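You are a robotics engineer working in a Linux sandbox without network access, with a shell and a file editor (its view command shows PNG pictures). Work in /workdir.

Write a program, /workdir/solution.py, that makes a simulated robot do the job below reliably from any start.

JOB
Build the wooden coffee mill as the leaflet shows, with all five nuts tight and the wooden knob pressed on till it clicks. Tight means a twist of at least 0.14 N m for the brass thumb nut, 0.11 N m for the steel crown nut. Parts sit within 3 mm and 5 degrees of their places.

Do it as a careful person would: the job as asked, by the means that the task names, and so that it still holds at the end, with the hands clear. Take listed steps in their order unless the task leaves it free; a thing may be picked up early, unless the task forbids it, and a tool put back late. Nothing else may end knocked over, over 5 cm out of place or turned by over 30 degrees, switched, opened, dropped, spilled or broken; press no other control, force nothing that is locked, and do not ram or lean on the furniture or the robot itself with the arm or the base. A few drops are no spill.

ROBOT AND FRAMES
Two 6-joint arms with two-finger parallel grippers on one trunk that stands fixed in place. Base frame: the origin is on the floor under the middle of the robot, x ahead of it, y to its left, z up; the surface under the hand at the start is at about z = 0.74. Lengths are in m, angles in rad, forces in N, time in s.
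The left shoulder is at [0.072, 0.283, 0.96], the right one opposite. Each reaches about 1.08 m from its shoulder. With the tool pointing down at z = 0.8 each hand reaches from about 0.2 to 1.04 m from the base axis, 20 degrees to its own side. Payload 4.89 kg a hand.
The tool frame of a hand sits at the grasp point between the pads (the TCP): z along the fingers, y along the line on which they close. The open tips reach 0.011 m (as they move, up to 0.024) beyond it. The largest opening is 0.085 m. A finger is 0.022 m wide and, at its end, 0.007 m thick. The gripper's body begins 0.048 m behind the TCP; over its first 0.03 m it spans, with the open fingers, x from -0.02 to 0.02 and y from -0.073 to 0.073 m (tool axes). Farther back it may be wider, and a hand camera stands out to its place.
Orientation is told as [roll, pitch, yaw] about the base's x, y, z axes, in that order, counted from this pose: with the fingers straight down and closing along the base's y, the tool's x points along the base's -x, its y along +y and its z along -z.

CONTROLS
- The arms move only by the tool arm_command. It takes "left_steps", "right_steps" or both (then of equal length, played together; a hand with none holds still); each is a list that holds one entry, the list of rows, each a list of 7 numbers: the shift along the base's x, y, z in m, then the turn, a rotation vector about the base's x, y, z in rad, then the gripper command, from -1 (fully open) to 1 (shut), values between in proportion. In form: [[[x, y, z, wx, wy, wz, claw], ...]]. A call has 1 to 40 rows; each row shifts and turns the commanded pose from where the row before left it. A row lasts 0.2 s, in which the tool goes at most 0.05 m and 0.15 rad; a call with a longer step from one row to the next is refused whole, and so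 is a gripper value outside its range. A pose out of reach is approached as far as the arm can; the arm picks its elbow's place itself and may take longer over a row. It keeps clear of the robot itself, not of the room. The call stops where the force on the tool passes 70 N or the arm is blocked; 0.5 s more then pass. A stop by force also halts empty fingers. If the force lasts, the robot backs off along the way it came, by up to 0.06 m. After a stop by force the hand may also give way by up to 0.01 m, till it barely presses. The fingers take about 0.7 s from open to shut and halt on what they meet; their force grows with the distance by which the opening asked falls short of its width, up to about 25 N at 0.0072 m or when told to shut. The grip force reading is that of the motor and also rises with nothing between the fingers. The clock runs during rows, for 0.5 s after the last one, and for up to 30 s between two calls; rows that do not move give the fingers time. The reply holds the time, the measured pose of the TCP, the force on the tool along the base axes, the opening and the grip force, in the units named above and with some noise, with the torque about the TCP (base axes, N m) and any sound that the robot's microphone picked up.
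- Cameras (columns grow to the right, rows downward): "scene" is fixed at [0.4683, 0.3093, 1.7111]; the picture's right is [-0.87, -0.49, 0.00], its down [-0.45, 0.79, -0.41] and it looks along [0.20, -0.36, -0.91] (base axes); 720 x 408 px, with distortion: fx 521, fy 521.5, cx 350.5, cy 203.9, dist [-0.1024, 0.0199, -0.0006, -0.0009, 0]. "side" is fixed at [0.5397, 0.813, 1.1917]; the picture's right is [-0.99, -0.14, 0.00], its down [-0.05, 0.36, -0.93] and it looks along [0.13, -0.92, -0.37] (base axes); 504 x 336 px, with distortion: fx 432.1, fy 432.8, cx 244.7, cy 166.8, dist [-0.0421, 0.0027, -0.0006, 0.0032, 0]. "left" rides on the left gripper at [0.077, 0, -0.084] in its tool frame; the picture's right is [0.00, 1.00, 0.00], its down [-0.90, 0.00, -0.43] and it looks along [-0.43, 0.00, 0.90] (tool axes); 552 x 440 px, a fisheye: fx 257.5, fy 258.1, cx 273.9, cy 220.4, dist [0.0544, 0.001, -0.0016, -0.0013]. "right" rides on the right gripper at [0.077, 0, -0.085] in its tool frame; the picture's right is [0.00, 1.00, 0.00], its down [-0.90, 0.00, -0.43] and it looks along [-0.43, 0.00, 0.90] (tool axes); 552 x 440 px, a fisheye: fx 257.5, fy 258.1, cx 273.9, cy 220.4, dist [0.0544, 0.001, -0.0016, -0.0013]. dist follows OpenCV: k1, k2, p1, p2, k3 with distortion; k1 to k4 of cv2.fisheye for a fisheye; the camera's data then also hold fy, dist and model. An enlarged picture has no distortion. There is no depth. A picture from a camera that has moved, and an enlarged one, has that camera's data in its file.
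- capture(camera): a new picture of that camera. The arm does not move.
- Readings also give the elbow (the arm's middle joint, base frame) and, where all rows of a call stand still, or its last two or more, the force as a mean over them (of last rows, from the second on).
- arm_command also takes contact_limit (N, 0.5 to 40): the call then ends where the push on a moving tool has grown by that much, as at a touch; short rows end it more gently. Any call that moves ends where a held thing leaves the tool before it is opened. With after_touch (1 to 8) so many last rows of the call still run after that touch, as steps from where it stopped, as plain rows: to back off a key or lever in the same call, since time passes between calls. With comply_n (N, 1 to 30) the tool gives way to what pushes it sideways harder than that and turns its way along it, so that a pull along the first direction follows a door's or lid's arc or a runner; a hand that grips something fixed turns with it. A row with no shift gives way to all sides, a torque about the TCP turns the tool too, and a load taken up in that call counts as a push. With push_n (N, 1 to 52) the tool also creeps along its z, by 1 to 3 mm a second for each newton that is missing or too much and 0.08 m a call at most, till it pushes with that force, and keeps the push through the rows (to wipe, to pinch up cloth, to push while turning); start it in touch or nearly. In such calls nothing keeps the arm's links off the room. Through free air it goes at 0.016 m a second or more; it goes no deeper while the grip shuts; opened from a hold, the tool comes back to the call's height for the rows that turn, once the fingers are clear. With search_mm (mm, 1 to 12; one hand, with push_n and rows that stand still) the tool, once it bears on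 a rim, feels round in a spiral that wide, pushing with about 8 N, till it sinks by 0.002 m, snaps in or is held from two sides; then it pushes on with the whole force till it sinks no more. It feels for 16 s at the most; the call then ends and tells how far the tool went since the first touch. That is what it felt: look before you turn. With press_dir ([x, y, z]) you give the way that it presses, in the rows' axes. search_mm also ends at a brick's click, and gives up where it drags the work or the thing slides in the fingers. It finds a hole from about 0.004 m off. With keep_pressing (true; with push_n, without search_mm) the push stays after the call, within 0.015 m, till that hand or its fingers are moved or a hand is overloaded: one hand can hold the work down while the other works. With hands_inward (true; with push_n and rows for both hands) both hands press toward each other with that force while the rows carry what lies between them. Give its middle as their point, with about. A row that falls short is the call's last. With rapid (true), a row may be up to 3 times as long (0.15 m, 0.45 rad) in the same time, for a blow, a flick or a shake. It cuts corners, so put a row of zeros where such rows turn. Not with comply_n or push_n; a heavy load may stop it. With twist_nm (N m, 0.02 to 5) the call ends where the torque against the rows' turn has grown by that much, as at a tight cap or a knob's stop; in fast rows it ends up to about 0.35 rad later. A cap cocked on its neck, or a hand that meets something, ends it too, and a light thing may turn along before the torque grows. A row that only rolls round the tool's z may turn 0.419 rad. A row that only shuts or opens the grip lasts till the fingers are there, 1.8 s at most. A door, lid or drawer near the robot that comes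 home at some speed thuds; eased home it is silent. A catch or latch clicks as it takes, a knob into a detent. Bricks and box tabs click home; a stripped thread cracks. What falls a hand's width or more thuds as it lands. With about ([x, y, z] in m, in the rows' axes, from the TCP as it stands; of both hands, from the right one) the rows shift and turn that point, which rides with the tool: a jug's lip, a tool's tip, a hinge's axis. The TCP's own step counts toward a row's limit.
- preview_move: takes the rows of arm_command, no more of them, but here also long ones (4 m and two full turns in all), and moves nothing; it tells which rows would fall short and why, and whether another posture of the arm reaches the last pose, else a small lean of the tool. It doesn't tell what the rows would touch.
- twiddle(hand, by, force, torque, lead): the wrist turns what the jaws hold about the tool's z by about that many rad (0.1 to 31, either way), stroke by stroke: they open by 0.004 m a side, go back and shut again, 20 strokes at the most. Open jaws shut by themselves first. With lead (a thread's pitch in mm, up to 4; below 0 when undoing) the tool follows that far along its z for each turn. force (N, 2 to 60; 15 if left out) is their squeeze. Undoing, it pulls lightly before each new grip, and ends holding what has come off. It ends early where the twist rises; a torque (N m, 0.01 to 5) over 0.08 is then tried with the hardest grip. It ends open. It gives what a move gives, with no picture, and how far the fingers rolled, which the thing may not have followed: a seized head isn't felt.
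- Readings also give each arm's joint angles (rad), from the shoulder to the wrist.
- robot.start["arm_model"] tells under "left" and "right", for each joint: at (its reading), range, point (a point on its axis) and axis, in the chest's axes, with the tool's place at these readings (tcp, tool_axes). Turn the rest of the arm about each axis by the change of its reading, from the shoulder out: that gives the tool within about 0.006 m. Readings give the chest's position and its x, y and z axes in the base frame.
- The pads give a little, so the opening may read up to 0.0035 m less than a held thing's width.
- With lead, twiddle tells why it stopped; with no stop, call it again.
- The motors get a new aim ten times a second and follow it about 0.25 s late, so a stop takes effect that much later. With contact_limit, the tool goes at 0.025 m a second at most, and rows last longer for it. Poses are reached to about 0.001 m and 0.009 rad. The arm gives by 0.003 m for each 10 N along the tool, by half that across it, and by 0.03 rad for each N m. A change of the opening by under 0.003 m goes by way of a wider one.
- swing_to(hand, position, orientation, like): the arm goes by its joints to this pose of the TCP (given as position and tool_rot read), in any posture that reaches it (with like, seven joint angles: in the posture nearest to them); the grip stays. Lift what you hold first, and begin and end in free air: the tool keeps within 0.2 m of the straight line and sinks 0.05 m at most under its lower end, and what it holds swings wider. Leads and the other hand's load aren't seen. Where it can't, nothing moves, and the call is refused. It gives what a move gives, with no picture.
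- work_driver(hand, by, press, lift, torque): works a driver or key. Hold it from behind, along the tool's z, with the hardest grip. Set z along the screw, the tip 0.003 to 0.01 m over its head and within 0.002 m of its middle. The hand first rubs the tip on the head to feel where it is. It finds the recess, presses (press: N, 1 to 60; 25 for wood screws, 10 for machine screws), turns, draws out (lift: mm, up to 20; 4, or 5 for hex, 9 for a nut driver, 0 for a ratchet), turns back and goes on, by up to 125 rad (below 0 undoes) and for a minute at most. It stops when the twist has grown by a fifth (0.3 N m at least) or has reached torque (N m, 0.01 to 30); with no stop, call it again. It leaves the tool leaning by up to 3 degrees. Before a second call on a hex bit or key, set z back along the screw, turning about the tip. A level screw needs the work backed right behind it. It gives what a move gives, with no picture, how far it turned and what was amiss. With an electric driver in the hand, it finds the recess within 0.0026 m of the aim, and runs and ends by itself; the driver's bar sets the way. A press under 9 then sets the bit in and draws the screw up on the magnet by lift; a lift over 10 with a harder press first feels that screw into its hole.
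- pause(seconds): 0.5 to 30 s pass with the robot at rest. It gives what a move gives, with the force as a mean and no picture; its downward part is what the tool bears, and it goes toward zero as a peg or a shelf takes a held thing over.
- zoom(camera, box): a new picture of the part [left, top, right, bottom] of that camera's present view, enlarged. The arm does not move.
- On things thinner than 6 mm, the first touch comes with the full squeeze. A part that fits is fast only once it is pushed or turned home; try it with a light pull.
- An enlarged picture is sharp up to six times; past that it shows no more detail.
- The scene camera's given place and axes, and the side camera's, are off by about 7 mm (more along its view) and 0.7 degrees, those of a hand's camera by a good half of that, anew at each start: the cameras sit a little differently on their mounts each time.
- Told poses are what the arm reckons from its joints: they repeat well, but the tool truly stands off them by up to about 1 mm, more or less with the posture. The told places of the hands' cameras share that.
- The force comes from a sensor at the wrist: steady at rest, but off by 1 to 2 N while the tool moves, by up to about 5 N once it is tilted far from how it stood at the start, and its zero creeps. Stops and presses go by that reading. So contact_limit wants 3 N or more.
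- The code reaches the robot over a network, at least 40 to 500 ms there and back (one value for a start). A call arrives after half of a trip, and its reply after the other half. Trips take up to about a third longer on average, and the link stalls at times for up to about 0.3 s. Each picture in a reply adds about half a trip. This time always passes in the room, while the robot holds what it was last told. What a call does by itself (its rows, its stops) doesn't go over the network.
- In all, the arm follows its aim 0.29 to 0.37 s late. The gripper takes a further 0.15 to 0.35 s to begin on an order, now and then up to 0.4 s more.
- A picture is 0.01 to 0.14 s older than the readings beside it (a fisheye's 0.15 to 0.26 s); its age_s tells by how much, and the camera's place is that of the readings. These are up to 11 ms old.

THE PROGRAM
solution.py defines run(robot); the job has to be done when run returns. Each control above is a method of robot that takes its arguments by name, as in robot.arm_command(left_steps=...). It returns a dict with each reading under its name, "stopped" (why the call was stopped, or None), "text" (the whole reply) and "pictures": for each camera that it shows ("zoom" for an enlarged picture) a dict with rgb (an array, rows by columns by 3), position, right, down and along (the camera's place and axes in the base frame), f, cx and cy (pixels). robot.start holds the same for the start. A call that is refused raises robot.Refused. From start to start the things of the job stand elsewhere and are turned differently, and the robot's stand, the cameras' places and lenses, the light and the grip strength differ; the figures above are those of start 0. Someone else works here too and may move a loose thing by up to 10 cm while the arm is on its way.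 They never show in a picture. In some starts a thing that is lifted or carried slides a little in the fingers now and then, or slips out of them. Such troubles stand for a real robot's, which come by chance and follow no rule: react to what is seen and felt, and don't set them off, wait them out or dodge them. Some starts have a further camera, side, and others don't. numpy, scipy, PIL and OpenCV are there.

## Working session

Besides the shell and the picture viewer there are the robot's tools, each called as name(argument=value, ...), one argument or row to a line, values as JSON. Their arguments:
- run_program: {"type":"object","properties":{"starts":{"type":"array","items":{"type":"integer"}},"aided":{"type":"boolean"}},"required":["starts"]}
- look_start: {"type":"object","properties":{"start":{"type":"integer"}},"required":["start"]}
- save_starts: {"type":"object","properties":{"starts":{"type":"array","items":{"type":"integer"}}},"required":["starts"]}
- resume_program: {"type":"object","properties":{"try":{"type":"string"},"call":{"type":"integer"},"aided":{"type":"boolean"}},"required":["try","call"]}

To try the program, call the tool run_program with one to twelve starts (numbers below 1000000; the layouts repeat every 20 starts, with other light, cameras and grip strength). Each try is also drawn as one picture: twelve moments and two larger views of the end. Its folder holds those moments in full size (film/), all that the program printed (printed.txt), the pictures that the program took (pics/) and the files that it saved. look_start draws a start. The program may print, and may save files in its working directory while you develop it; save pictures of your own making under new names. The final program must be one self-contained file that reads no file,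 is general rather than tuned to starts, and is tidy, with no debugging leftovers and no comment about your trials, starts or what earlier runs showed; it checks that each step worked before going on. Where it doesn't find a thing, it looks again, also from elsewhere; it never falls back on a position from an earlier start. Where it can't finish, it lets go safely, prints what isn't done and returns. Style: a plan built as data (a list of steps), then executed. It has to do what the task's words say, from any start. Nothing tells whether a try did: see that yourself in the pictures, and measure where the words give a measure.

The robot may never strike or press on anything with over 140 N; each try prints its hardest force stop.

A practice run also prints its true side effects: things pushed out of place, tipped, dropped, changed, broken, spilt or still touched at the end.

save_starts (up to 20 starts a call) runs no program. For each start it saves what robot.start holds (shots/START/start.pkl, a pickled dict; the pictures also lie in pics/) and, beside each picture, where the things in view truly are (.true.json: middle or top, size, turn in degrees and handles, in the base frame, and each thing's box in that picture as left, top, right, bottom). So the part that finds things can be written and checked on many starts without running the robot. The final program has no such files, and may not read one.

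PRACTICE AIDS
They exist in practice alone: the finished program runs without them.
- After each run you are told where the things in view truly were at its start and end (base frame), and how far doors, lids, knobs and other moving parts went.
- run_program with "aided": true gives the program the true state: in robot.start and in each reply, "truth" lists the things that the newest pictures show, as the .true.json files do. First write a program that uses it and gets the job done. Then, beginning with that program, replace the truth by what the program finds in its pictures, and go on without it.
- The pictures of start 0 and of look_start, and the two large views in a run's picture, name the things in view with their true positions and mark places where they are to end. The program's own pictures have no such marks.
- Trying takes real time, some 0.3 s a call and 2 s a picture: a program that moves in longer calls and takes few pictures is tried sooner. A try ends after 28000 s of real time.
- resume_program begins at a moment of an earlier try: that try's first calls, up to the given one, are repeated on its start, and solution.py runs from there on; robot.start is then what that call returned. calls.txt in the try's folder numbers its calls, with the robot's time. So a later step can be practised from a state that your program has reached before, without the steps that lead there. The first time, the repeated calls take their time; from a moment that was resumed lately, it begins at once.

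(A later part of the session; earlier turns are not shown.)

```bash
cd /workdir; cat dev/p7_plan.py dev/p2_hand.py
```

```text
# ---------------------------------------------------------------- the plan

def seat_at(z, x=0.0, y=0.0, turn=0.0):
    return Pose.level((0.0, 0.0, z), turn) * Pose((x, y, 0.0))


def wall(turn):
    return Fitting(PANEL, Grip(0.006, 0.051, 0.02, 0.014), seat_at(0.014, y=-0.045, turn=turn), 0.069)


def thumb_nut(corner):
    seat = seat_at(0.1, STUD_SPAN, STUD_SPAN, corner * QUARTER)
    return [(f"put thumb nut {corner + 1} on its stud", Builder.mount,
             Fitting(NUT, Grip(0.022, 0.004, 0.034, 0.031), seat, 0.008, STUD, catches=True)),
            (f"tighten thumb nut {corner + 1}", Builder.tighten,
             Screwing(Grip(0.0225, 0.0045, 0.034, 0.031), NUT_ON_STUD, 0.094, 0.2))]


CROWN_SCREWING = Screwing(Grip(0.023, 0.002, 0.035, 0.032), CROWN_ON_SPINDLE, 0.175, 0.16, steadied=True)

PLAN = [
    ("look over the table", Builder.survey),
    ("calibrate the left camera", Builder.calibrate, "left"),
    ("calibrate the right camera", Builder.calibrate, "right"),
    ("find the parts", Builder.take_stock),
    ("find the frame's front", Builder.find_front),
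    ("put the drawer in", Builder.mount,
     Fitting(DRAWER, Grip(0.058, 0.022, 0.072, 0.068, ((0.0, 0.01, QUARTER), (0.0, 0.01, -QUARTER))),
             seat_at(0.014, y=-0.0135), 0.069)),
    ("put the right wall in", Builder.mount, wall(QUARTER)),
    ("put the back wall in", Builder.mount, wall(HALF)),
    ("put the left wall in", Builder.mount, wall(-QUARTER)),
    ("put the front rail in", Builder.mount,
     Fitting(RAIL, Grip(0.006, 0.0135, 0.02, 0.014), seat_at(0.058, y=-0.045), 0.025)),
    ("put the top plate on", Builder.mount,
     Fitting(PLATE, Grip(0.0435, 0.002, 0.058, 0.056, ((0.0, 0.0352, 0.0), (0.0, -0.0352, 0.0))),
             seat_at(0.084), 0.024)),
    *(step for corner in (0, 2, 1, 3) for step in thumb_nut(corner)),
    ("put the ring burr in", Builder.mount,
     Fitting(BURR, Grip(0.048, 0.017, 0.06, 0.058), seat_at(0.078), 0.016, PLATE_HOLE)),
    ("put the spindle in", Builder.mount,
     Fitting(SPINDLE, Grip(0.007, 0.0875, 0.02, 0.02), seat_at(0.076), 0.026, BURR_FLANGE, sideways=True)),
    ("put the hopper on", Builder.mount,
     Fitting(HOPPER, Grip(0.02, 0.03, 0.032, 0.03), seat_at(0.094), 0.091, SHAFT, centred=True)),
    ("put the spacer on", Builder.mount,
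     Fitting(SPACER, Grip(0.018, 0.002, 0.03, 0.026), seat_at(0.134), 0.051, SHAFT)),
    ("put the grind wheel on", Builder.mount,
     Fitting(WHEEL, Grip(0.04, 0.0015, 0.052, 0.048), seat_at(0.146), 0.039, SHAFT)),
    ("put the lock ring on", Builder.mount,
     Fitting(LOCK, Grip(0.026, 0.0015, 0.038, 0.034), seat_at(0.154), 0.031, SHAFT)),
    ("put the crank on", Builder.mount,
     Fitting(CRANK, Grip(0.02, 0.002, 0.032, 0.028, ((0.0, 0.0, 0.0), (0.0, 0.0, HALF))),
             seat_at(0.163), 0.022, SQUARE, sideways=True)),
    ("put the crown nut on", Builder.mount,
     Fitting(CROWN, Grip(0.0235, 0.0015, 0.035, 0.032), seat_at(0.181), 0.004, THREAD, catches=True)),
    ("tighten the crown nut", Builder.tighten, CROWN_SCREWING),
    ("press the knob on", Builder.mount,
     Fitting(KNOB, Grip(0.0255, 0.012, 0.038, 0.036), seat_at(0.002, CRANK_THROW), 0.024, PIN,
             on=CRANK, catches=True, clicks=True)),
    ("turn the crank to the side", Builder.turn_crank, CROWN_SCREWING),
    ("stand clear", Builder.stand_clear),
]
ATTEMPTS = 7


def perform(builder, title, action, *arguments):
    """Does a step. After a mishap the hands are freed, the table is looked over anew, and the step is begun again."""
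    for attempt in range(ATTEMPTS):
        try:
            if attempt:
                builder.free_hands()
                builder.survey()
            action(builder, *arguments)
            return True
        except (Mishap, builder.robot.Refused) as trouble:
            print(f"{title}: {trouble}")
    return False


def run(robot):
    builder = Builder(robot)
    for index, step in enumerate(PLAN):
        if not perform(builder, *step):
            perform(builder, "let go", Builder.free_hands)
            print("Not done:", "; ".join(title for title, *_ in PLAN[index:]))
            return
    print("The coffee mill is built.")


# ---------------------------------------------------------------- the hands

STILL = np.zeros(6)
WIDEST = 0.085
LONGEST_STRETCH = 0.811
WIDEST_ROLL = 2.95
WRIST = (0.0, 0.0, 0.242)
JOINT_SHELL = np.vstack([ring(0.065, -0.02), ring(0.04, -0.06, 8)])


def fisheye_pixels(lens, local):
    """Where points, given in the camera's axes, lie in its plain picture."""
    radius = np.hypot(local[:, 0], local[:, 1]) + 1e-9
    angle = np.arctan2(radius, local[:, 2])
    bent = angle * (1 + sum(k * angle ** (2 * i + 2) for i, k in enumerate(lens["dist"])))
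    return local[:, :2] * (bent / radius)[:, None] * (lens["f"], lens["fy"]) + (lens["cx"], lens["cy"])


def finger_length(opening):
    """How far the fingertips stand beyond the grasp point at an opening."""
    return 0.011 + 0.057 * (math.cos(math.asin(opening / 0.114 - 0.103)) - 0.7668)


@functools.lru_cache(maxsize=None)
def hand_shell(opening):
    """Points on the underside of the fingers, the palm and the camera."""
    half, tips = opening / 2, -finger_length(opening)
    profile = [(0.011, half, 0.0), (0.011, half + 0.007, 0.0), (0.011, half + 0.013, 0.025),
               (0.018, half + 0.02, 0.038), (0.02, min(half + 0.033, 0.073), 0.046), (0.02, 0.06, 0.06),
               (0.02, 0.073, 0.075), (0.02, 0.0, 0.06)]
    fingers = [(x * wide, side * y, tips + z)
               for wide, y, z in profile for x in (-1, -0.33, 0.33, 1) for side in (-1, 1)]
    camera = [(x, y, 0.066) for x in np.linspace(-0.1, -0.03, 7) for y in np.linspace(-0.025, 0.025, 5)]
    return np.vstack([fingers, camera, ring(0.032, 0.08, 16), ring(0.044, 0.1, 24), ring(0.07, 0.17, 32)])


class Hand:
    """One arm with its gripper and camera. Its pose has x away from the camera, y along the grip and z up the wrist."""

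    def __init__(self, robot, side):
        self.robot, self.side = robot, side
        self.sign = 1 if side == "left" else -1
        self.base = np.add(robot.start["chest position"], robot.start["arm_model"][side]["point"][0])
        self.home = Pose.level((0.45, self.sign * 0.46, 1.08))
        self.claw, self.load, self.shunned = -1.0, None, []
        self.read(robot.start)
        self.aim = self.pose
        self.lens = robot.start["pictures"][side]
        self.told_mount = self.mount = self.pose.inverse() * camera_pose(self.lens)

    def read(self, reply):
        side = self.side
        self.reply = reply
        self.pose = Pose(reply[side + "_position"], Rotation.from_euler("xyz", reply[side + "_tool_rot"]).as_matrix())
        self.opening = reply[side + "_opening"]

    def heading(self, pose):
        """The direction of the plane in which the arm bends."""
        wrist = pose(WRIST) - self.base
        return math.atan2(wrist[1], wrist[0]) + self.sign * math.asin(0.1333 / max(flat(wrist), 0.14))

    def joints(self, pose):
        """The middles of the wrist's joints, from the hand to the end of the forearm."""
        across = rot_z(self.heading(pose))[:, 1]
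        forward = np.cross(across, pose.R[:, 2])
        links = [pose(WRIST), -0.0997 * forward / np.linalg.norm(forward), self.sign * 0.1333 * across]
        return np.cumsum(links, axis=0)

    def stretch(self, pose):
        return np.linalg.norm(self.joints(pose)[2] - self.base)

    def body(self, pose, opening):
        """Points on the underside of the hand and the wrist."""
        return np.vstack([pose(hand_shell(round(opening, 3))), *(self.joints(pose)[:, None] + JOINT_SHELL)])

    def roll(self, pose):
        """How far the wrist is turned out of the middle of its range."""
        return wrap(pose.yaw - self.heading(pose))

    def within_reach(self, pose):
        """The pose, drawn toward the shoulder at the same height as far as the arm needs it."""
        for _ in range(3):
            excess = self.stretch(pose) - LONGEST_STRETCH
            if excess <= 0:
                break
            outward = (pose.p - self.base) * (1, 1, 0)
            pose = pose.shifted(*(-1.05 * excess * outward / flat(outward)))
        return pose

    def camera_at(self, point, yaw=0.0, lean=0.0):
        """The hand's pose that brings its camera to a point."""
        return Pose.leaning(point, yaw, lean) * Pose(-self.mount.p)

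    def between(self, start, end, shares):
        """Poses on the straight way from start to end. Turns about the vertical never pass the wrist's stop."""
        yaws = [self.heading(pose) + self.roll(pose) for pose in (start, end)]
        leans = [Rotation.from_matrix(rot_z(-pose.yaw) @ pose.R).as_rotvec() for pose in (start, end)]

        def mix(ends, share):
            return ends[0] + share * (ends[1] - ends[0])

        return [self.within_reach(Pose(mix((start.p, end.p), s), rot_z(mix(yaws, s)) @ rot_vec(mix(leans, s))))
                for s in shares]

    def rows_through(self, poses, step):
        """Rows that ease from pose to pose and come to rest at each."""
        rows, here = [], self.aim
        for pose in poses:
            way = [here] + self.between(here, pose, np.linspace(0.125, 1.0, 8))
            legs = np.array([a.twist_to(b) for a, b in zip(way, way[1:])])
            shift, turn = (np.linalg.norm(part, axis=1).max() for part in (legs[:, :3], legs[:, 3:]))
            length = 8 * max(shift / step, turn / 0.14)
            if length < 0.005:
                continue
            weights = np.r_[0.5, np.ones(math.ceil(length) - 1), 0.5] if length > 0.6 else np.ones(1)
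            way = [here] + self.between(here, pose, np.cumsum(weights) / weights.sum())
            rows += [a.twist_to(b) for a, b in zip(way, way[1:])] + [STILL]
            here = way[-1]
        return rows

    def reaches(self, pose):
        """Asks the robot whether the arm gets down to a pose. If it does not, the pose is shunned."""
        way = [self.aim]
        for goal in (self.aim.shifted(z=0.1), pose.shifted(z=0.2), pose):
            way += self.between(way[-1], goal, np.linspace(0.125, 1.0, 8))
        rows = [[*map(float, a.twist_to(b)), self.claw] for a, b in zip(way, way[1:])]
        if "fall short" in self.robot.preview_move(**{self.side + "_steps": [rows]})["text"]:
            self.shunned.append(pose)
            return False
        return True

    def send(self, rows, **options):
        """Plays rows of [shift, turn] with the present claw. Gives the reason why they were stopped, if they were."""
        for first in range(0, len(rows), 40):
            part = [[float(value) for value in row] + [self.claw] for row in rows[first:first + 40]]
            self.read(self.robot.arm_command(**{self.side + "_steps": [part]}, **options))
            for row in part:
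                self.aim = self.aim.nudged(np.array(row[:6]))
            stop = self.reply["stopped"] or ("out of reach" if "out of reach" in self.reply["text"] else None)
            if stop or "push_n" in options:
                self.aim = self.pose
                return stop
        return None

    def move(self, *poses, step=0.045):
        stop = self.send(self.rows_through(poses, step))
        if stop:
            raise Mishap(f"the {self.side} hand was stopped: {stop}")
        error = self.aim.twist_to(self.pose)
        self.aim = self.aim.nudged(error * (np.abs(error) > np.repeat((0.0011, 0.008), 3)))

    def feel(self, shift, limit, step):
        """Goes straight by a shift until it is pushed back with limit (N). Tells whether it was stopped."""
        count = max(1, math.ceil(np.linalg.norm(shift) / step))
        return bool(self.send([np.r_[np.divide(shift, count), 0.0, 0.0, 0.0]] * count + [STILL], contact_limit=limit))

    def settle(self, goal, points, tolerance):
        """Works points that ride with the hand (in its axes) exactly over their places, against the joints' play."""
        self.move(goal)
        for attempt in range(8):
            misses = (goal(points) - self.pose(points)) * (1, 1, 0)
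            if np.linalg.norm(misses, axis=1).max() < tolerance * (1 + 0.12 * attempt):
                break
            aim = self.aim.nudged(0.5 * np.r_[misses.mean(0), 0.0, 0.0, wrap(goal.yaw - self.pose.yaw)])
            detour = np.r_[rot_z(2.4 * attempt) @ (0.003, 0.0, 0.0), 0.0, 0.0, 0.012 * (-1) ** attempt]
            self.move(aim.nudged(detour), aim)

    def spin(self, angle, **options):
        """Rolls the wrist about the tool's own axis. Gives the angle that it went and whether the twist ended it."""
        before, count = self.roll(self.pose), max(1, math.ceil(abs(angle) / 0.41))
        stop = self.send([np.r_[0.0, 0.0, 0.0, self.aim.R[:, 2] * angle / count]] * count + [STILL], **options)
        return self.roll(self.pose) - before, "torque" in (stop or "")

    def set_opening(self, opening):
        claw = float(np.clip(1 - 2 * opening / WIDEST, -1, 1))
        if abs(claw - self.claw) > 1e-6:
            self.claw = claw
            self.send([STILL])

    def weigh(self):
        """The downward force on the hand at rest."""
        self.send([STILL] * 5)
        return -self.reply.get(self.side + "_mean force", self.reply[self.side + "_contact_force"])[2]

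    def holds(self, width):
        return width - 0.004 < self.opening < width + 0.0025

    def look(self, points):
        """An enlarged picture that holds the points."""
        uv = fisheye_pixels(self.lens, (self.pose * self.mount).inverse()(np.asarray(points, float)))
        rows, columns = self.lens["rgb"].shape[:2]
        low = np.clip(np.floor(uv.min(0)), 0, (columns - 25, rows - 25))
        high = np.clip(np.ceil(uv.max(0)), low + 24, (columns - 1, rows - 1))
        reply = self.robot.zoom(camera=self.side, box=[int(v) for v in (*low, *high)])
        return View(reply["pictures"]["zoom"], self.pose, self.mount)
```

```bash
cd /workdir; cat /tmp/r45.py /tmp/r1.py /tmp/r2.py; cat dev/dbg.py dev/cfg.py; cat dev/p3_parts.py
```

```text
exec(open('/workdir/dev/tools.py').read())
import time
class Rob:
    start=pickle.load(open('/workdir/shots/26/start.pkl','rb'))
B=Builder(Rob); H=dict(left=B.hands[0],right=B.hands[1])
def pv(n,side,run='045_start26'):
    d=json.load(open(f'/workdir/runs/{run}/pics/{n:03d}_zoom.json')); d['rgb']=cv2.imread(f'/workdir/runs/{run}/pics/{n:03d}_zoom.png')[:,:,::-1].copy()
    h=H[side]; return View(d,camera_pose(d)*h.told_mount.inverse(),h.mount)
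def surveyed(ns): B.views=[(H[s],pv(n,s)) for n,s in zip(ns,['left']*3+['right']*6)]
def calib(side,ns):
    hand=H[side]; mill=B.bench.mill.pose.p
    nut=min(B.bench.all_loose(NUT),key=lambda nut: flat(nut.pose.p-hand.base)+3*max(0.0,0.15-flat(nut.pose.p-mill)))
    it=iter(ns); hand.look=lambda *a: pv(next(it),side); B.hover=lambda *a: None; B.engage=lambda *a: None
    B.calibrate(side); print(side,hand.told_mount.twist_to(hand.mount)*1000); del hand.look, B.hover, B.engage
if os.path.exists('/tmp/m45.pkl'):
    ms,fp,fx,(mp,my)=pickle.load(open('/tmp/m45.pkl','rb'))
    for s in H: H[s].mount=Pose(*ms[s])
    B.bench.first_places=fp; B.bench.fixtures=fx; B.bench.mill=Thing(FRAME,Pose.level(mp,my))
else:
    surveyed([3,6,8,12,15,17,20,22,24]); B.take_stock()
    calib('left',[29,31,34,36,39,41,44,46,49]); calib('right',[54,56,59,61,64,66,69,71,74]); B.take_stock()
    print([(t.kind.name,t.pose.p.round(3)) for t in B.bench.things])
    B.bench.mill.place=Pose.level(B.bench.mill.pose.p,math.radians(110))
    pickle.dump(({s:(H[s].mount.p,H[s].mount.R) for s in H},B.bench.first_places,B.bench.fixtures,(B.bench.mill.pose.p,math.radians(110))),open('/tmp/m45.pkl','wb'))
for st in PLAN[5:8]: B.bench.mounted.append(Thing(st[2].kind,st[2].seat,B.bench.mill))
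B.astray=PANEL; B.trail=np.array([(0.796,0.215,0.746),(0.79,0.215,0.88)]); B.wanted=PLAN[8][2]
exec(open('/tmp/r45.py').read())
def show(s,k,p): print(f'   {s:.2f} {type(k).__name__}',p.p.round(3),round(math.degrees(p.yaw)),'mid',(p*k.middle).p.round(3),(p*k.middle).R[:,2].round(2))
ims=[]
for a,b in ((198,200),(203,205),(207,209),(211,214),(250,252),(254,257),(259,261),(495,497)):
    vs=[pv(a,'left'),pv(b,'left')]; pt=(vs[0].camera.p+vs[1].camera.p)/2
    t0=time.time(); s,k,p=locate_board(vs,FLAT_PANEL,pt); print(a,b,pt.round(3),f'{time.time()-t0:.0f}s',end=''); show(s/0.55,k,p)
    im=draw(vs[0],k.fine.placed(p),gain=1.4); ims.append(cv2.resize(im,None,fx=330/max(im.shape),fy=330/max(im.shape),interpolation=cv2.INTER_AREA))
sheet('/workdir/my/m.png',ims,4)
exec(open('/tmp/r45.py').read())
S=[170, 172, 174, 178, 180, 182, 184, 186, 188, 222, 224, 226, 229, 231, 233, 235, 238, 240, 284, 286, 288, 291, 293, 295, 297, 299, 301, 341, 344, 346, 349, 351, 353, 355, 357, 359, 400, 403, 405, 408, 410, 412, 414, 416, 418, 459, 461, 463, 466, 469, 471, 473, 475, 477]
S.remove(341)
k=int(sys.argv[1]); surveyed(S[9*k:9*k+9]); B.take_stock(); t0=time.time()
r=B.bench.suspects([v for _,v in B.views],PANEL,[PANEL,FLAT_PANEL],B.trail)
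print(k,f'{time.time()-t0:.0f}s',[(type(t.kind).__name__[:4],t.pose.p.round(3).tolist(),round(math.degrees(t.pose.yaw))) for t in r])


import pickle as _pk, io as _io, os as _os, time as _time
np.set_printoptions(precision=4,suppress=True,linewidth=170)
_look=Hand.look; TAG=['']; CALLS=[0]
def _look2(self,*a,**k):
    v=_look(self,*a,**k)
    _pk.dump(dict(side=self.side,tag=TAG[0],hp=v.hand_pose.p,hR=v.hand_pose.R,mp=self.mount.p,mR=self.mount.R,f=v.f,cx=v.centre[0],cy=v.centre[1],
        jpg=cv2.imencode('.png',v.rgb)[1],t=self.reply['time'],opening=self.opening),open(f'v{CALLS[0]:04d}.pkl','wb'))
    return v
Hand.look=_look2
_send=Hand.send
def _send2(self,rows,**k):
    r=_send(self,rows,**k)
    e=np.r_[self.pose.p-self.aim.p,Rotation.from_matrix(self.pose.R@self.aim.R.T).as_rotvec()]*1000
    LOG.write(f'      err {e.round(1)}\n')
    return r
Hand.send=_send2
class Spy:
    """Counts and logs the calls."""
    def __init__(s,robot): s._r=robot; s.start=robot.start; s.Refused=robot.Refused; s.truth=robot.start.get('truth')
    def __getattr__(s,name):
        f=getattr(s._r,name)
        def g(**k):
            t0=_time.time(); r=f(**k); CALLS[0]+=1
            if r.get('truth'): s.truth=r['truth']
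            side='left' if 'left_steps' in k else 'right' if 'right_steps' in k else k.get('hand')
            if name=='preview_move': note('preview',r['text'][:150])
            elif side:
                o={a:b for a,b in k.items() if 'steps' not in a and a!='hand'}
                extra=[l for l in r['text'].split('\n') if l.strip() and l not in str(r['stopped']) and not l.startswith(('left_','right_','time','chest','left j','right j','truth'))]
                F=r.get(side+'_mean force',r[side+'_contact_force'])
                LOG.write(f"#{CALLS[0]} {TAG[0]} t={r['time']} ({_time.time()-t0:.1f}s) {name} {side} {o or ''} p={r[side+'_position']} r={r[side+'_tool_rot']} F={F} T={r[side+'_torque']} w={r[side+'_opening']} g={r[side+'_grasp_force']} {'STOP '+str(r['stopped']).replace('the force on the tool changed by as much as was asked','touch').replace("; the commanded pose now lies on the row's line, as far along as the tool got",'') if r['stopped'] else ''} {' | '.join(extra)}\n"); LOG.flush()
            return r
        return g
class _Log:
    f=None
    def write(s,t):
        s.f=s.f or open('log.txt','w'); s.f.write(t)
    def flush(s): s.f.flush()
LOG=_Log()
def note(*a):
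    t=' '.join(str(x) for x in a); LOG.write('   '+t+'\n'); LOG.flush()
def save_state(state,robot,name):
    class P(_pk.Pickler):
        def persistent_id(s,o):
            if o is robot: return ('robot',)
            if isinstance(o,type) and globals().get(o.__name__) is o: return ('g',o.__name__)
            if isinstance(o,Kind):
                names=[k for k,v in globals().items() if v is o]
                return ('g',names[0] if names else 'FLAT_PANEL')
    P(open(f'state_{CALLS[0]:04d}_{name}.pkl','wb')).dump((state,CALLS[0]))
def load_state(robot,path):
    class U(_pk.Unpickler):
        def persistent_load(s,i): return robot if i[0]=='robot' else globals()[i[1]]
    state,CALLS[0]=U(open(path,'rb')).load()
    return state

def _who(k): return k.name+'*'*(k.part is not k)
_locate=locate
def locate(view,kind,guess,reach,turn=0.0):
    s,p=_locate(view,kind,guess,reach,turn)
    note(f'locate {_who(kind)} v{CALLS[0]} score {s:.2f} at {p.p[:2]} yaw {math.degrees(p.yaw):.1f} moved {((p.p-guess.p)*1000)[:2].round(1)} {math.degrees(wrap(p.yaw-guess.yaw)):.1f}')
    return s,p
_mb=Builder.measure_board
def _mb2(self,hand,t,yaw):
    g=t.pose; k=t.kind; t0=_time.time(); r=_mb(self,hand,t,yaw); m=getattr(t.kind,'middle',Pose())
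    note(f'board {_who(k)} base {bool(t.base)} v{CALLS[0]} likeness {r:.2f} from {g.p.round(3)} {math.degrees(g.yaw):.0f} to {t.pose.p.round(4)} {math.degrees(t.pose.yaw):.0f} {type(t.kind).__name__} z {m.p[2]:.3f} n {m.R[:,2].round(2)} {_time.time()-t0:.0f}s'); return r
Builder.measure_board=_mb2
_choose=Builder.choose
def _choose2(self,t,grip,*a):
    c=_choose(self,t,grip,*a); hand,grip,hold,pose,seat=c; seat=seat or pose
    note(f'choose {_who(t.kind)} {hand.side} w {grip.width} lean {math.acos(min(1,hold.R[2,2])):.2f} crowd {crowding(self.bench.reliefs((t,t.base)),hand.body(pose*hold,grip.opening)):.1f} rolls {hand.roll(pose*hold):.2f} {hand.roll(seat*hold):.2f} seat {seat.p.round(3)} {(seat*hold).R[:,2].round(2)}')
    return c
Builder.choose=_choose2
_lower=Builder.lower
def _lower2(self,hand,f,mouth,seat,groping):
    r=_lower(self,hand,f,mouth,seat,groping); e=((hand.pose*hand.load.upright).p-seat.p)*1000
    note(f'LOWER {f.kind.name} {r} off {e.round(1)}'); SUM.append(f'{f.kind.name.split()[-1]}:{hand.side[0]}{e[2]:.1f}'+('' if r else '!'))
    return r
Builder.lower=_lower2
_cand=Bench.candidates
def _cand2(self,views,kind,*a):
    r=_cand(self,views,kind,*a); CANDS[kind]=[p for s,p in r]
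    note(f'cand {_who(kind)}',' '.join(f'{s:.2f}({p.p[0]:.3f},{p.p[1]:.3f},{math.degrees(p.yaw):.0f})' for s,p in r[:6 if kind is NUT else 3]))
    return r
Bench.candidates=_cand2
SUM=[]
_track=track
def track(v,o):
    p,s=_track(v,o); note(f'track v{CALLS[0]} {s:.2f}',(Pose().twist_to(p)[[0,2,4]]*(1000,1000,57.3)).round(1)); return p,s
_follow=Builder.follow_load
def _follow2(self,hand):
    h=hand.load.held; _follow(self,hand)
    if hand.load.held is not h: print('SLIDE',hand.load.thing.kind.name,CALLS[0],(h.twist_to(hand.load.held)*np.repeat((1000,57.3),3)).round(1))
Builder.follow_load=_follow2
_sd=Builder.spin_down
def _sd2(self,hand,nut,grip):
    _sd(self,hand,nut,grip); note(f'screwed {nut.screwed:.1f}'); SUM.append(f'({nut.screwed:.1f})')
Builder.spin_down=_sd2
_lc=label_contrast
def label_contrast(v,s):
    r=_lc(v,s); note(f'label {r:.3f}'); return r
CANDS={}
def decoys(b):
    seen=[t.pose.p for t in b.bench.loose]; TAG[0]='decoy'
    for K in (KNOB,CROWN,LOCK,SPACER,WHEEL,BURR,NUT):
        for p in CANDS[K][:6 if K is NUT else 3]:
            if min(flat(p.p-q) for q in seen)<0.025 or p.p[0]>0.9 or p.p[1]>0: continue
            seen.append(p.p); h=b.hands[1]; b.engage(h)
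            b.hover(h,p.p+UP*0.02,LOOKING_HEIGHT,h.pose.yaw,ANY_TURN); h.look(padded(p.p+UP*0.015,0.04)); note('decoy',K.name,p.p)
def run(robot):
    robot=Spy(robot); t0=_time.time(); ROBOT.append(robot); CAMS.extend(robot.start.get('pictures',{}))
    if CFG.get('state'):
        builder,first=load_state(robot,CFG['state']); _pk.dump(0,open('resumed','wb'))
        for hand in builder.hands: hand.read(robot.start)
        if not hasattr(builder,'trail'): builder.trail=np.array([h.home.p for h in builder.hands])
        if 'before' in CFG: first=CFG['before'](builder,first)
    else: builder,first=Builder(robot),0
    global ATTEMPTS
    ATTEMPTS=CFG.get('attempts',ATTEMPTS)
    for index,step in enumerate(PLAN):
        if index<first or any(w in step[0] for w in CFG.get('skip',())): continue
        if index>=CFG.get('last',99): break
        TAG[0]=f's{index}'; note('=====',index,step[0],f'real {_time.time()-t0:.0f}', _time.strftime('%H:%M:%S'))
        views=builder.views
        if index>3: builder.views=[]
        if index>0 and (index>3 or CFG.get('last',99)<6): save_state((builder,index),robot,f's{index}')
        builder.views=views
        if not perform(builder,*step):
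            print('FAILED',index,step[0]); break
        if step[1] is Builder.calibrate:
            h=[h for h in builder.hands if h.side==step[2]][0]; note('mount',h.told_mount.twist_to(h.mount)*1000)
        if step[1] is Builder.find_front: note('front',builder.bench.mill.pose.p,math.degrees(builder.bench.mill.pose.yaw))
        if step[1] is Builder.take_stock and CFG.get('decoys'): decoys(builder)
    if 'after' in CFG: CFG['after'](builder)
    print(' '.join(SUM)); print(f'real {_time.time()-t0:.0f} s, calls {CALLS[0]}, sim {builder.hands[0].reply["time"]}',_time.strftime('%H:%M:%S'))
_print=print
def print(*a):
    _print(*a); note('PRINT',*a)
    if ROBOT and ':' in str(a[0]) and str(a[0])[:4] in ('put ','tigh','pres','turn'):
        for cam in ('scene','side'):
            if cam in CAMS: cv2.imwrite(f'mishap_{CALLS[0]:04d}_{cam}.png',ROBOT[0].capture(camera=cam)['pictures'][cam]['rgb'][:,:,::-1])
ROBOT=[]; CAMS=['scene']
CFG=dict(attempts=7)


# ---------------------------------------------------------------- what things look like

class Kind:
    """A kind of part or mark: its level edges, over an origin in its underside, and the turn after which they repeat.

    A part that lies on the table also has points on its upper skin, with their range of tint. fine holds the edges for
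    an exact fit where those differ, calm the points of a plain face, and bulk those that stand out beyond the edges.
    From a gap beyond its edges on, the table shows.
    """

    def __init__(self, name, outline, period=0.0, skin=None, tints=None, fine=None, calm=None, bulk=(),
                 least_score=0.55, distance=0.13, gap=None):
        self.name, self.outline, self.period, self.tints, self.calm = name, outline, period, tints, calm
        self.skin = None if skin is None else np.array(skin, float)
        self.least_score = least_score
        self.fine = outline if fine is None else fine
        self.radius = np.hypot(*outline.points[:, :2].T).max()
        self.height = outline.points[:, 2].max()
        self.distance, self.gap = max(distance, 2.4 * self.radius), gap or 0.005 + 0.08 * self.radius
        body = np.vstack([outline.points[:, :2], np.reshape(bulk, (-1, 2))])
        self.foot = np.c_[body, np.zeros(len(body))]
        self.part, self.upright, self.raised, self.board = self, Pose(), None, None

    @property
    def fallen(self):
        return self.part is not self

    def surroundings(self):
        """Points just outside the part, at the height of its skin."""
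        ways = ring(1.0, 0.0)
        rim = self.outline.points[(self.outline.points @ ways.T).argmax(0)]
        rim = np.vstack([rim, (rim + np.roll(rim, 1, 0)) / 2])
        return (rim + np.vstack([ways, ways]) * self.gap) * (1, 1, 0) + (0, 0, self.skin[0, 2])

    def alike(self, pose):
        """The poses in which the part looks and fits the same; a choice of them where it is round."""
        return [pose.turned(angle) for angle in np.arange(0.0, FULL - 1e-6, self.period or FULL / 24)]

    def right_way_round(self, view, pose):
        return pose


class Fallen(Kind):
    """A part that has fallen over toward -x.

    righted is the kind that it is to be again, and upright the pose of that kind's axes. If it can be left so, it
    settles from a tilt of slack, and raised is its pose when it is held at that tilt.
    """

    def __init__(self, righted, upright, slack, edges, period, skin, tints, calm=None):
        levels = np.c_[edges.points[:, :2], np.round(edges.points[:, 2] / 0.006) * 0.006]
        super().__init__(righted.name, Outline(levels, edges.tangents), period, skin, tints, edges, calm,
                         least_score=0.45)
        self.part, self.righted, self.upright = righted.part, righted, upright
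        if slack is not None:
            self.raised = Pose.leaning((0.0, 0.0, 0.0), 0.0, slack) * upright.inverse()

    def alike(self, pose):
        return [pose]


class FlatBoard(Fallen):
    """A board on its face. Its lower edge is bevelled."""

    def __init__(self, part):
        half = part.height / 2
        face = np.array([(x * (half - 0.006), y * 0.032, 0.006) for x in (-1, 0, 1) for y in np.linspace(-1, 1, 7)])
        upright = Pose.leaning((half, 0.0, 0.003), 0.0, QUARTER).turned(QUARTER)
        super().__init__(part, upright, None, rectangle(half, 0.0382, 0.006), HALF, face, WOOD, face)
        self.bevel = mirrored(path(0.006, (half - 0.0016, 0.0), (half - 0.0016, 0.035), spacing=0.004)
                              + line((half - 0.0016, 0.0382, 0.0055), (half, 0.0367, 0.005), 0.0002), x=(1,))
        self.board, self.middle, self.top_rim = self, Pose(), path(0.0, (-half, -0.0382), (-half, 0.0382))
        self.slopes = [TiltedBoard(self, Pose.leaning((0.0, 0.0, half * math.sin(slope)), 0.0, -slope), FULL)
                       for slope in np.linspace(0.0, 1.4, 3 + round(half / 0.006))]

    def right_way_round(self, view, pose):
        return max((pose, pose.turned(HALF)),
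                   key=lambda way: view.nearest_edges(self.bevel.placed(way), 0.0004)[2].mean())


class TiltedBoard(Fallen):
    """A board that lies on something, and is to be laid flat or, if it is steep, stood up.

    middle is its pose beside that of a flat board.
    """

    def __init__(self, board, middle, period=0.0):
        steep = middle.R[2, 2] < 0.75
        self.edges = board.fine + board.top_rim if steep else board.fine
        face = middle(board.skin * (0.6, 1.0, 1.0))
        face[:, 2] = face[:, 2].mean()
        super().__init__(board.part if steep else board, middle * board.upright if steep else middle, 0.0,
                         self.edges.placed(middle), period, face, WOOD, face)
        self.board, self.middle, self.least_score = board, middle, 0.27


class Rolled(Fallen):
    """A turned part with a profile of (height, radius), which lies on two of those rims."""

    def __init__(self, part, profile, rests, slack, tints):
        (z0, r0), (z1, r1) = (profile[index] for index in rests)
        tilt, length = math.atan2(r1 - r0, z1 - z0), profile[-1][0]
        foot = (length / 2 * math.cos(tilt), 0.0, r0 * math.cos(tilt) - z0 * math.sin(tilt))
        upright = Pose.leaning(foot, 0.0, QUARTER - tilt)
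        flanks = joined(line((0.0, a[1], a[0]), (0.0, b[1], b[0]), 0.001)
                        for a, b in zip(profile, profile[1:]) if b[0] > a[0])
        rims = joined(circle(r, z, count=round(r * 4000)) for z, r in {profile[0], profile[-1], (z0, r0), (z1, r1)})
        edges = (mirrored(flanks, x=(1,)) + rims.only(rims.points[:, 0] > 0)).placed(upright)
        axis = upright(np.outer(np.linspace(0.2, 0.8, 7) * length, UP))
        super().__init__(part, upright, slack, edges, FULL, np.c_[axis[:, :2], np.full(7, axis[:, 2].mean())], tints)
        self.least_score = 0.55


GREY, WOOD, COPPER, BRASS = (0.03, 0.45), (0.25, 1.1), (0.3, 2.0), (0.45, 2.0)
STUD_SPAN, CRANK_THROW, CUP, RACK_TOP = 0.046, 0.065, (0.068, 0.05), TABLE + 0.016

FRAME = Kind("frame",
             mirrored(path(0.014, (0.0565, 0.0), (0.0565, 0.034)) + path(0.014, (0.0, 0.0565), (0.034, 0.0565))
                      + joined(path(0.02, (x, 0.0), (x, 0.033), spacing=0.002) for x in (0.03, 0.034))
                      + path(0.083, (0.035, 0.053), (0.053, 0.053), (0.053, 0.035), spacing=0.001)
                      + circle(0.003, 0.107, STUD_SPAN, STUD_SPAN, 30)),
             HALF, np.vstack([ring(0.02, 0.014), ring(0.05, 0.014)]), WOOD,
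             bulk=ring(0.08, 0.0, 8)[1::2, :2], least_score=0.25,
             calm=mirrored(joined(path(0.014, (x, 0.0), (x, 0.033), spacing=0.003)
                                  for x in (0.005, 0.012, 0.02))).points)
DRAWER = Kind("drawer",
              mirrored(path(0.042, (0.0, -0.0345), (0.034, -0.0345), (0.034, -0.029), (0.0, -0.029))
                       + path(0.038, (0.029, -0.029), (0.029, 0.0535), (0.0, 0.0535))
                       + path(0.038, (0.025, -0.029), (0.025, 0.0495), (0.0, 0.0495)), y=(1,)),
              FULL, [(x, y, 0.038) for x in (-0.026, 0.0, 0.026) for y in (-0.02, 0.0, 0.02, 0.04)], WOOD,
              bulk=[(-0.008, -0.0535), (0.008, -0.0535)])
RACK = Kind("rack",
            mirrored(path(0.016, (0.0, 0.068), (0.048, 0.068), (0.048, 0.058))
                     + path(0.016, (0.048, 0.05), (0.048, 0.022)) + path(0.016, (0.048, 0.014), (0.048, 0.0)))
            + circle(0.016, 0.022, *CUP, count=120),
            FULL, [(x, y, 0.016) for x in (-0.044, 0.044) for y in (-0.036, 0.0, 0.036)]
            + [(CUP[0], CUP[1] - 0.013, 0.022)] * 3, WOOD)
PANEL, RAIL = (Kind(name,
                    rectangle(0.0382, 0.003, z, 0.002)
                    + mirrored(path(z, (0.0382, 0.0), (0.0382, 0.003), spacing=0.0003)),
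                    HALF, line((-0.036, 0.0, z), (0.036, 0.0, z), 0.008).points, WOOD, least_score=0.52, distance=0.22,
                    calm=mirrored(path(z, (0.03, 0.0), (0.037, 0.0), spacing=0.0005), y=(1,)).points)
               for name, z in (("wall panel", 0.069), ("front rail", 0.025)))
PLATE = Kind("top plate",
             rectangle(0.057, 0.057, 0.01, 0.003) + circle(0.0174, 0.01, count=60)
             + mirrored(circle(0.0035, 0.01, STUD_SPAN, STUD_SPAN, 16)), QUARTER, ring(0.035, 0.01), WOOD)
NUT = Kind("thumb nut", circle(0.0108, 0.013) + circle(0.0032, 0.013), 0.0, ring(0.007, 0.013), BRASS)
BURR = Kind("ring burr", circle(0.024, 0.024) + circle(0.015, 0.024), 0.0, ring(0.0195, 0.024), GREY, least_score=0.62)
SPINDLE_TIP = circle(0.002, 0.109) + circle(0.003, 0.108) + circle(0.0049, 0.0865, count=36)
SPINDLE = Kind("spindle", SPINDLE_TIP, QUARTER, fine=SPINDLE_TIP + rectangle(0.0033, 0.0033, 0.097, 0.0005),
               calm=ring(0.0015, 0.109), bulk=ring(0.0105, 0.0)[:, :2], least_score=0.2)
HOPPER = Kind("hopper",
              circle(0.038, 0.038) + circle(0.0358, 0.038) + circle(0.0055, 0.04)
              + mirrored(path(0.038, (0.011, 0.005), (0.033, 0.005), spacing=0.001)),
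              HALF, ring(0.033, 0.038)[[1, 2, 3, 4, 5, 7, 8, 9, 10, 11]], COPPER)
SPACER = Kind("spacer", circle(0.009, 0.012) + circle(0.0057, 0.012), 0.0, ring(0.0076, 0.012), GREY, least_score=0.62)
WHEEL = Kind("grind wheel", circle(0.0195, 0.008) + circle(0.0056, 0.008), 0.0, ring(0.012, 0.008), BRASS)
LOCK = Kind("lock ring", circle(0.013, 0.008) + circle(0.0056, 0.008), 0.0, ring(0.0095, 0.008), GREY)
CRANK = Kind("crank",
             rectangle(0.01, 0.01, 0.012, 0.001) + rectangle(0.0039, 0.0039, 0.012, 0.001)
             + path(0.006, (0.012, 0.006), (0.072, 0.006), (0.072, -0.006), (0.012, -0.006))
             + circle(0.0024, 0.026, CRANK_THROW, 0.0, 16),
             FULL, [(x, 0.0, 0.006) for x in np.linspace(0.02, 0.05, 7)] + list(ring(0.007, 0.012, 4)), GREY)
CROWN = Kind("crown nut", circle(0.0122, 0.008, count=36) + circle(0.0092, 0.012), 0.0, ring(0.004, 0.015), GREY)
KNOB = Kind("knob", circle(0.0128, 0.026) + circle(0.009, 0.032, count=20), 0.0, ring(0.0105, 0.028, 16),
            (0.35, 0.75), calm=ring(0.003, 0.032, 24), least_score=0.42, gap=0.0037)

LOOSE_KINDS = (RACK, PLATE, DRAWER, HOPPER, BURR, CRANK, WHEEL, NUT, SPACER, LOCK, CROWN, KNOB)
IN_THE_RACK = {RAIL: [(0.0, -0.054, 0.006)],
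               PANEL: [(0.0, y, 0.006) for y in (-0.018, 0.018, 0.054)],
               SPINDLE: [(*CUP, 0.011)]}

FLAT_PANEL, FLAT_RAIL = FlatBoard(PANEL), FlatBoard(RAIL)
LYING_NUT = Rolled(NUT, [(0.0, 0.007), (0.004, 0.007), (0.004, 0.011), (0.013, 0.011)], (2, 3), 0.4, BRASS)
LYING_SPINDLE = Rolled(SPINDLE,
                       [(0.0, 0.002), (0.005, 0.003), (0.005, 0.0105), (0.008, 0.0105), (0.023, 0.005), (0.0865, 0.005),
                        (0.0865, 0.004), (0.0975, 0.004), (0.0975, 0.003), (0.109, 0.003)], (3, 5), None, GREY)
LYING_SPACER = Rolled(SPACER, [(0.0, 0.009), (0.012, 0.009)], (0, 1), 0.55, GREY)
LYING_KNOB = Rolled(KNOB, [(0.0, 0.0085), (0.008, 0.0095), (0.018, 0.0128), (0.027, 0.0128), (0.032, 0.009)],
                    (0, 2), 0.12, WOOD)


def two_posts():
    """The grooved tops of the two posts at the frame's -x side, and their studs as seen from between them."""
    groove = path(0.083, (0.047, 0.053), (0.035, 0.053), (0.035, 0.0485), (0.039, 0.0485), (0.039, 0.0418),
                  (0.035, 0.0418), (0.035, 0.035), spacing=0.0007)
    other_groove = Outline(groove.points[:, [1, 0, 2]], groove.tangents[:, [1, 0, 2]])
    tops = groove + other_groove + circle(0.002, 0.108, STUD_SPAN, STUD_SPAN)
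    flanks = joined(line((x, STUD_SPAN, 0.085), (x, STUD_SPAN, 0.106), 0.001)
                    for x in (STUD_SPAN - 0.003, STUD_SPAN + 0.003))
    return Kind("posts", mirrored(tops, x=(-1,)), FULL, fine=mirrored(tops + flanks, x=(-1,)))


POSTS = two_posts()
OPEN_MILL = Kind("mill", FRAME.outline.only(FRAME.outline.points[:, 2] != 0.02), QUARTER)
DECK = rectangle(0.057, 0.057, 0.094, 0.002)
COVERED_MILL = Kind("mill",
                    DECK + mirrored(circle(0.0108, 0.107, STUD_SPAN, STUD_SPAN, 30)) + circle(0.0174, 0.094, count=60)
                    + circle(0.024, 0.102, count=60) + circle(0.038, 0.132),
                    QUARTER, mirrored(path(0.094, (0.052, 0.0), (0.052, 0.03))).points, WOOD)
STUD = Kind("stud", circle(0.002, 0.108) + circle(0.003, 0.107), calm=ring(0.0015, 0.108))
PLATE_HOLE = Kind("hole in the plate", circle(0.0174, 0.084))
BURR_FLANGE = Kind("burr's flange", circle(0.024, 0.102))
SHAFT = Kind("spindle's tip", SPINDLE.outline.placed(Pose((0.0, 0.0, 0.076))), calm=ring(0.0015, 0.185))
RIDGES = mirrored(path(0.097, (0.0023, 0.0023), (0.0034, 0.0034), spacing=0.0002))
SQUARE = Kind("spindle's square", (SPINDLE.fine + RIDGES).placed(Pose((0.0, 0.0, 0.076))), QUARTER, calm=SHAFT.calm)
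THREAD = Kind("spindle's thread", circle(0.002, 0.185) + circle(0.003, 0.184), calm=SHAFT.calm)
PIN = Kind("crank's pin", circle(0.0024, 0.186), calm=ring(0.0019, 0.186))
NUT_ON_STUD = Kind("nut on its stud", circle(0.0108, 0.111) + circle(0.0032, 0.111))
CROWN_ON_SPINDLE = Kind("crown nut on the spindle", CROWN.outline.placed(Pose((0.0, 0.0, 0.18))))
CRANK_ARM = Kind("crank's arm", mirrored(path(0.006, (0.018, 0.0063), (0.068, 0.0063), spacing=0.001), x=(1,)), FULL)
```

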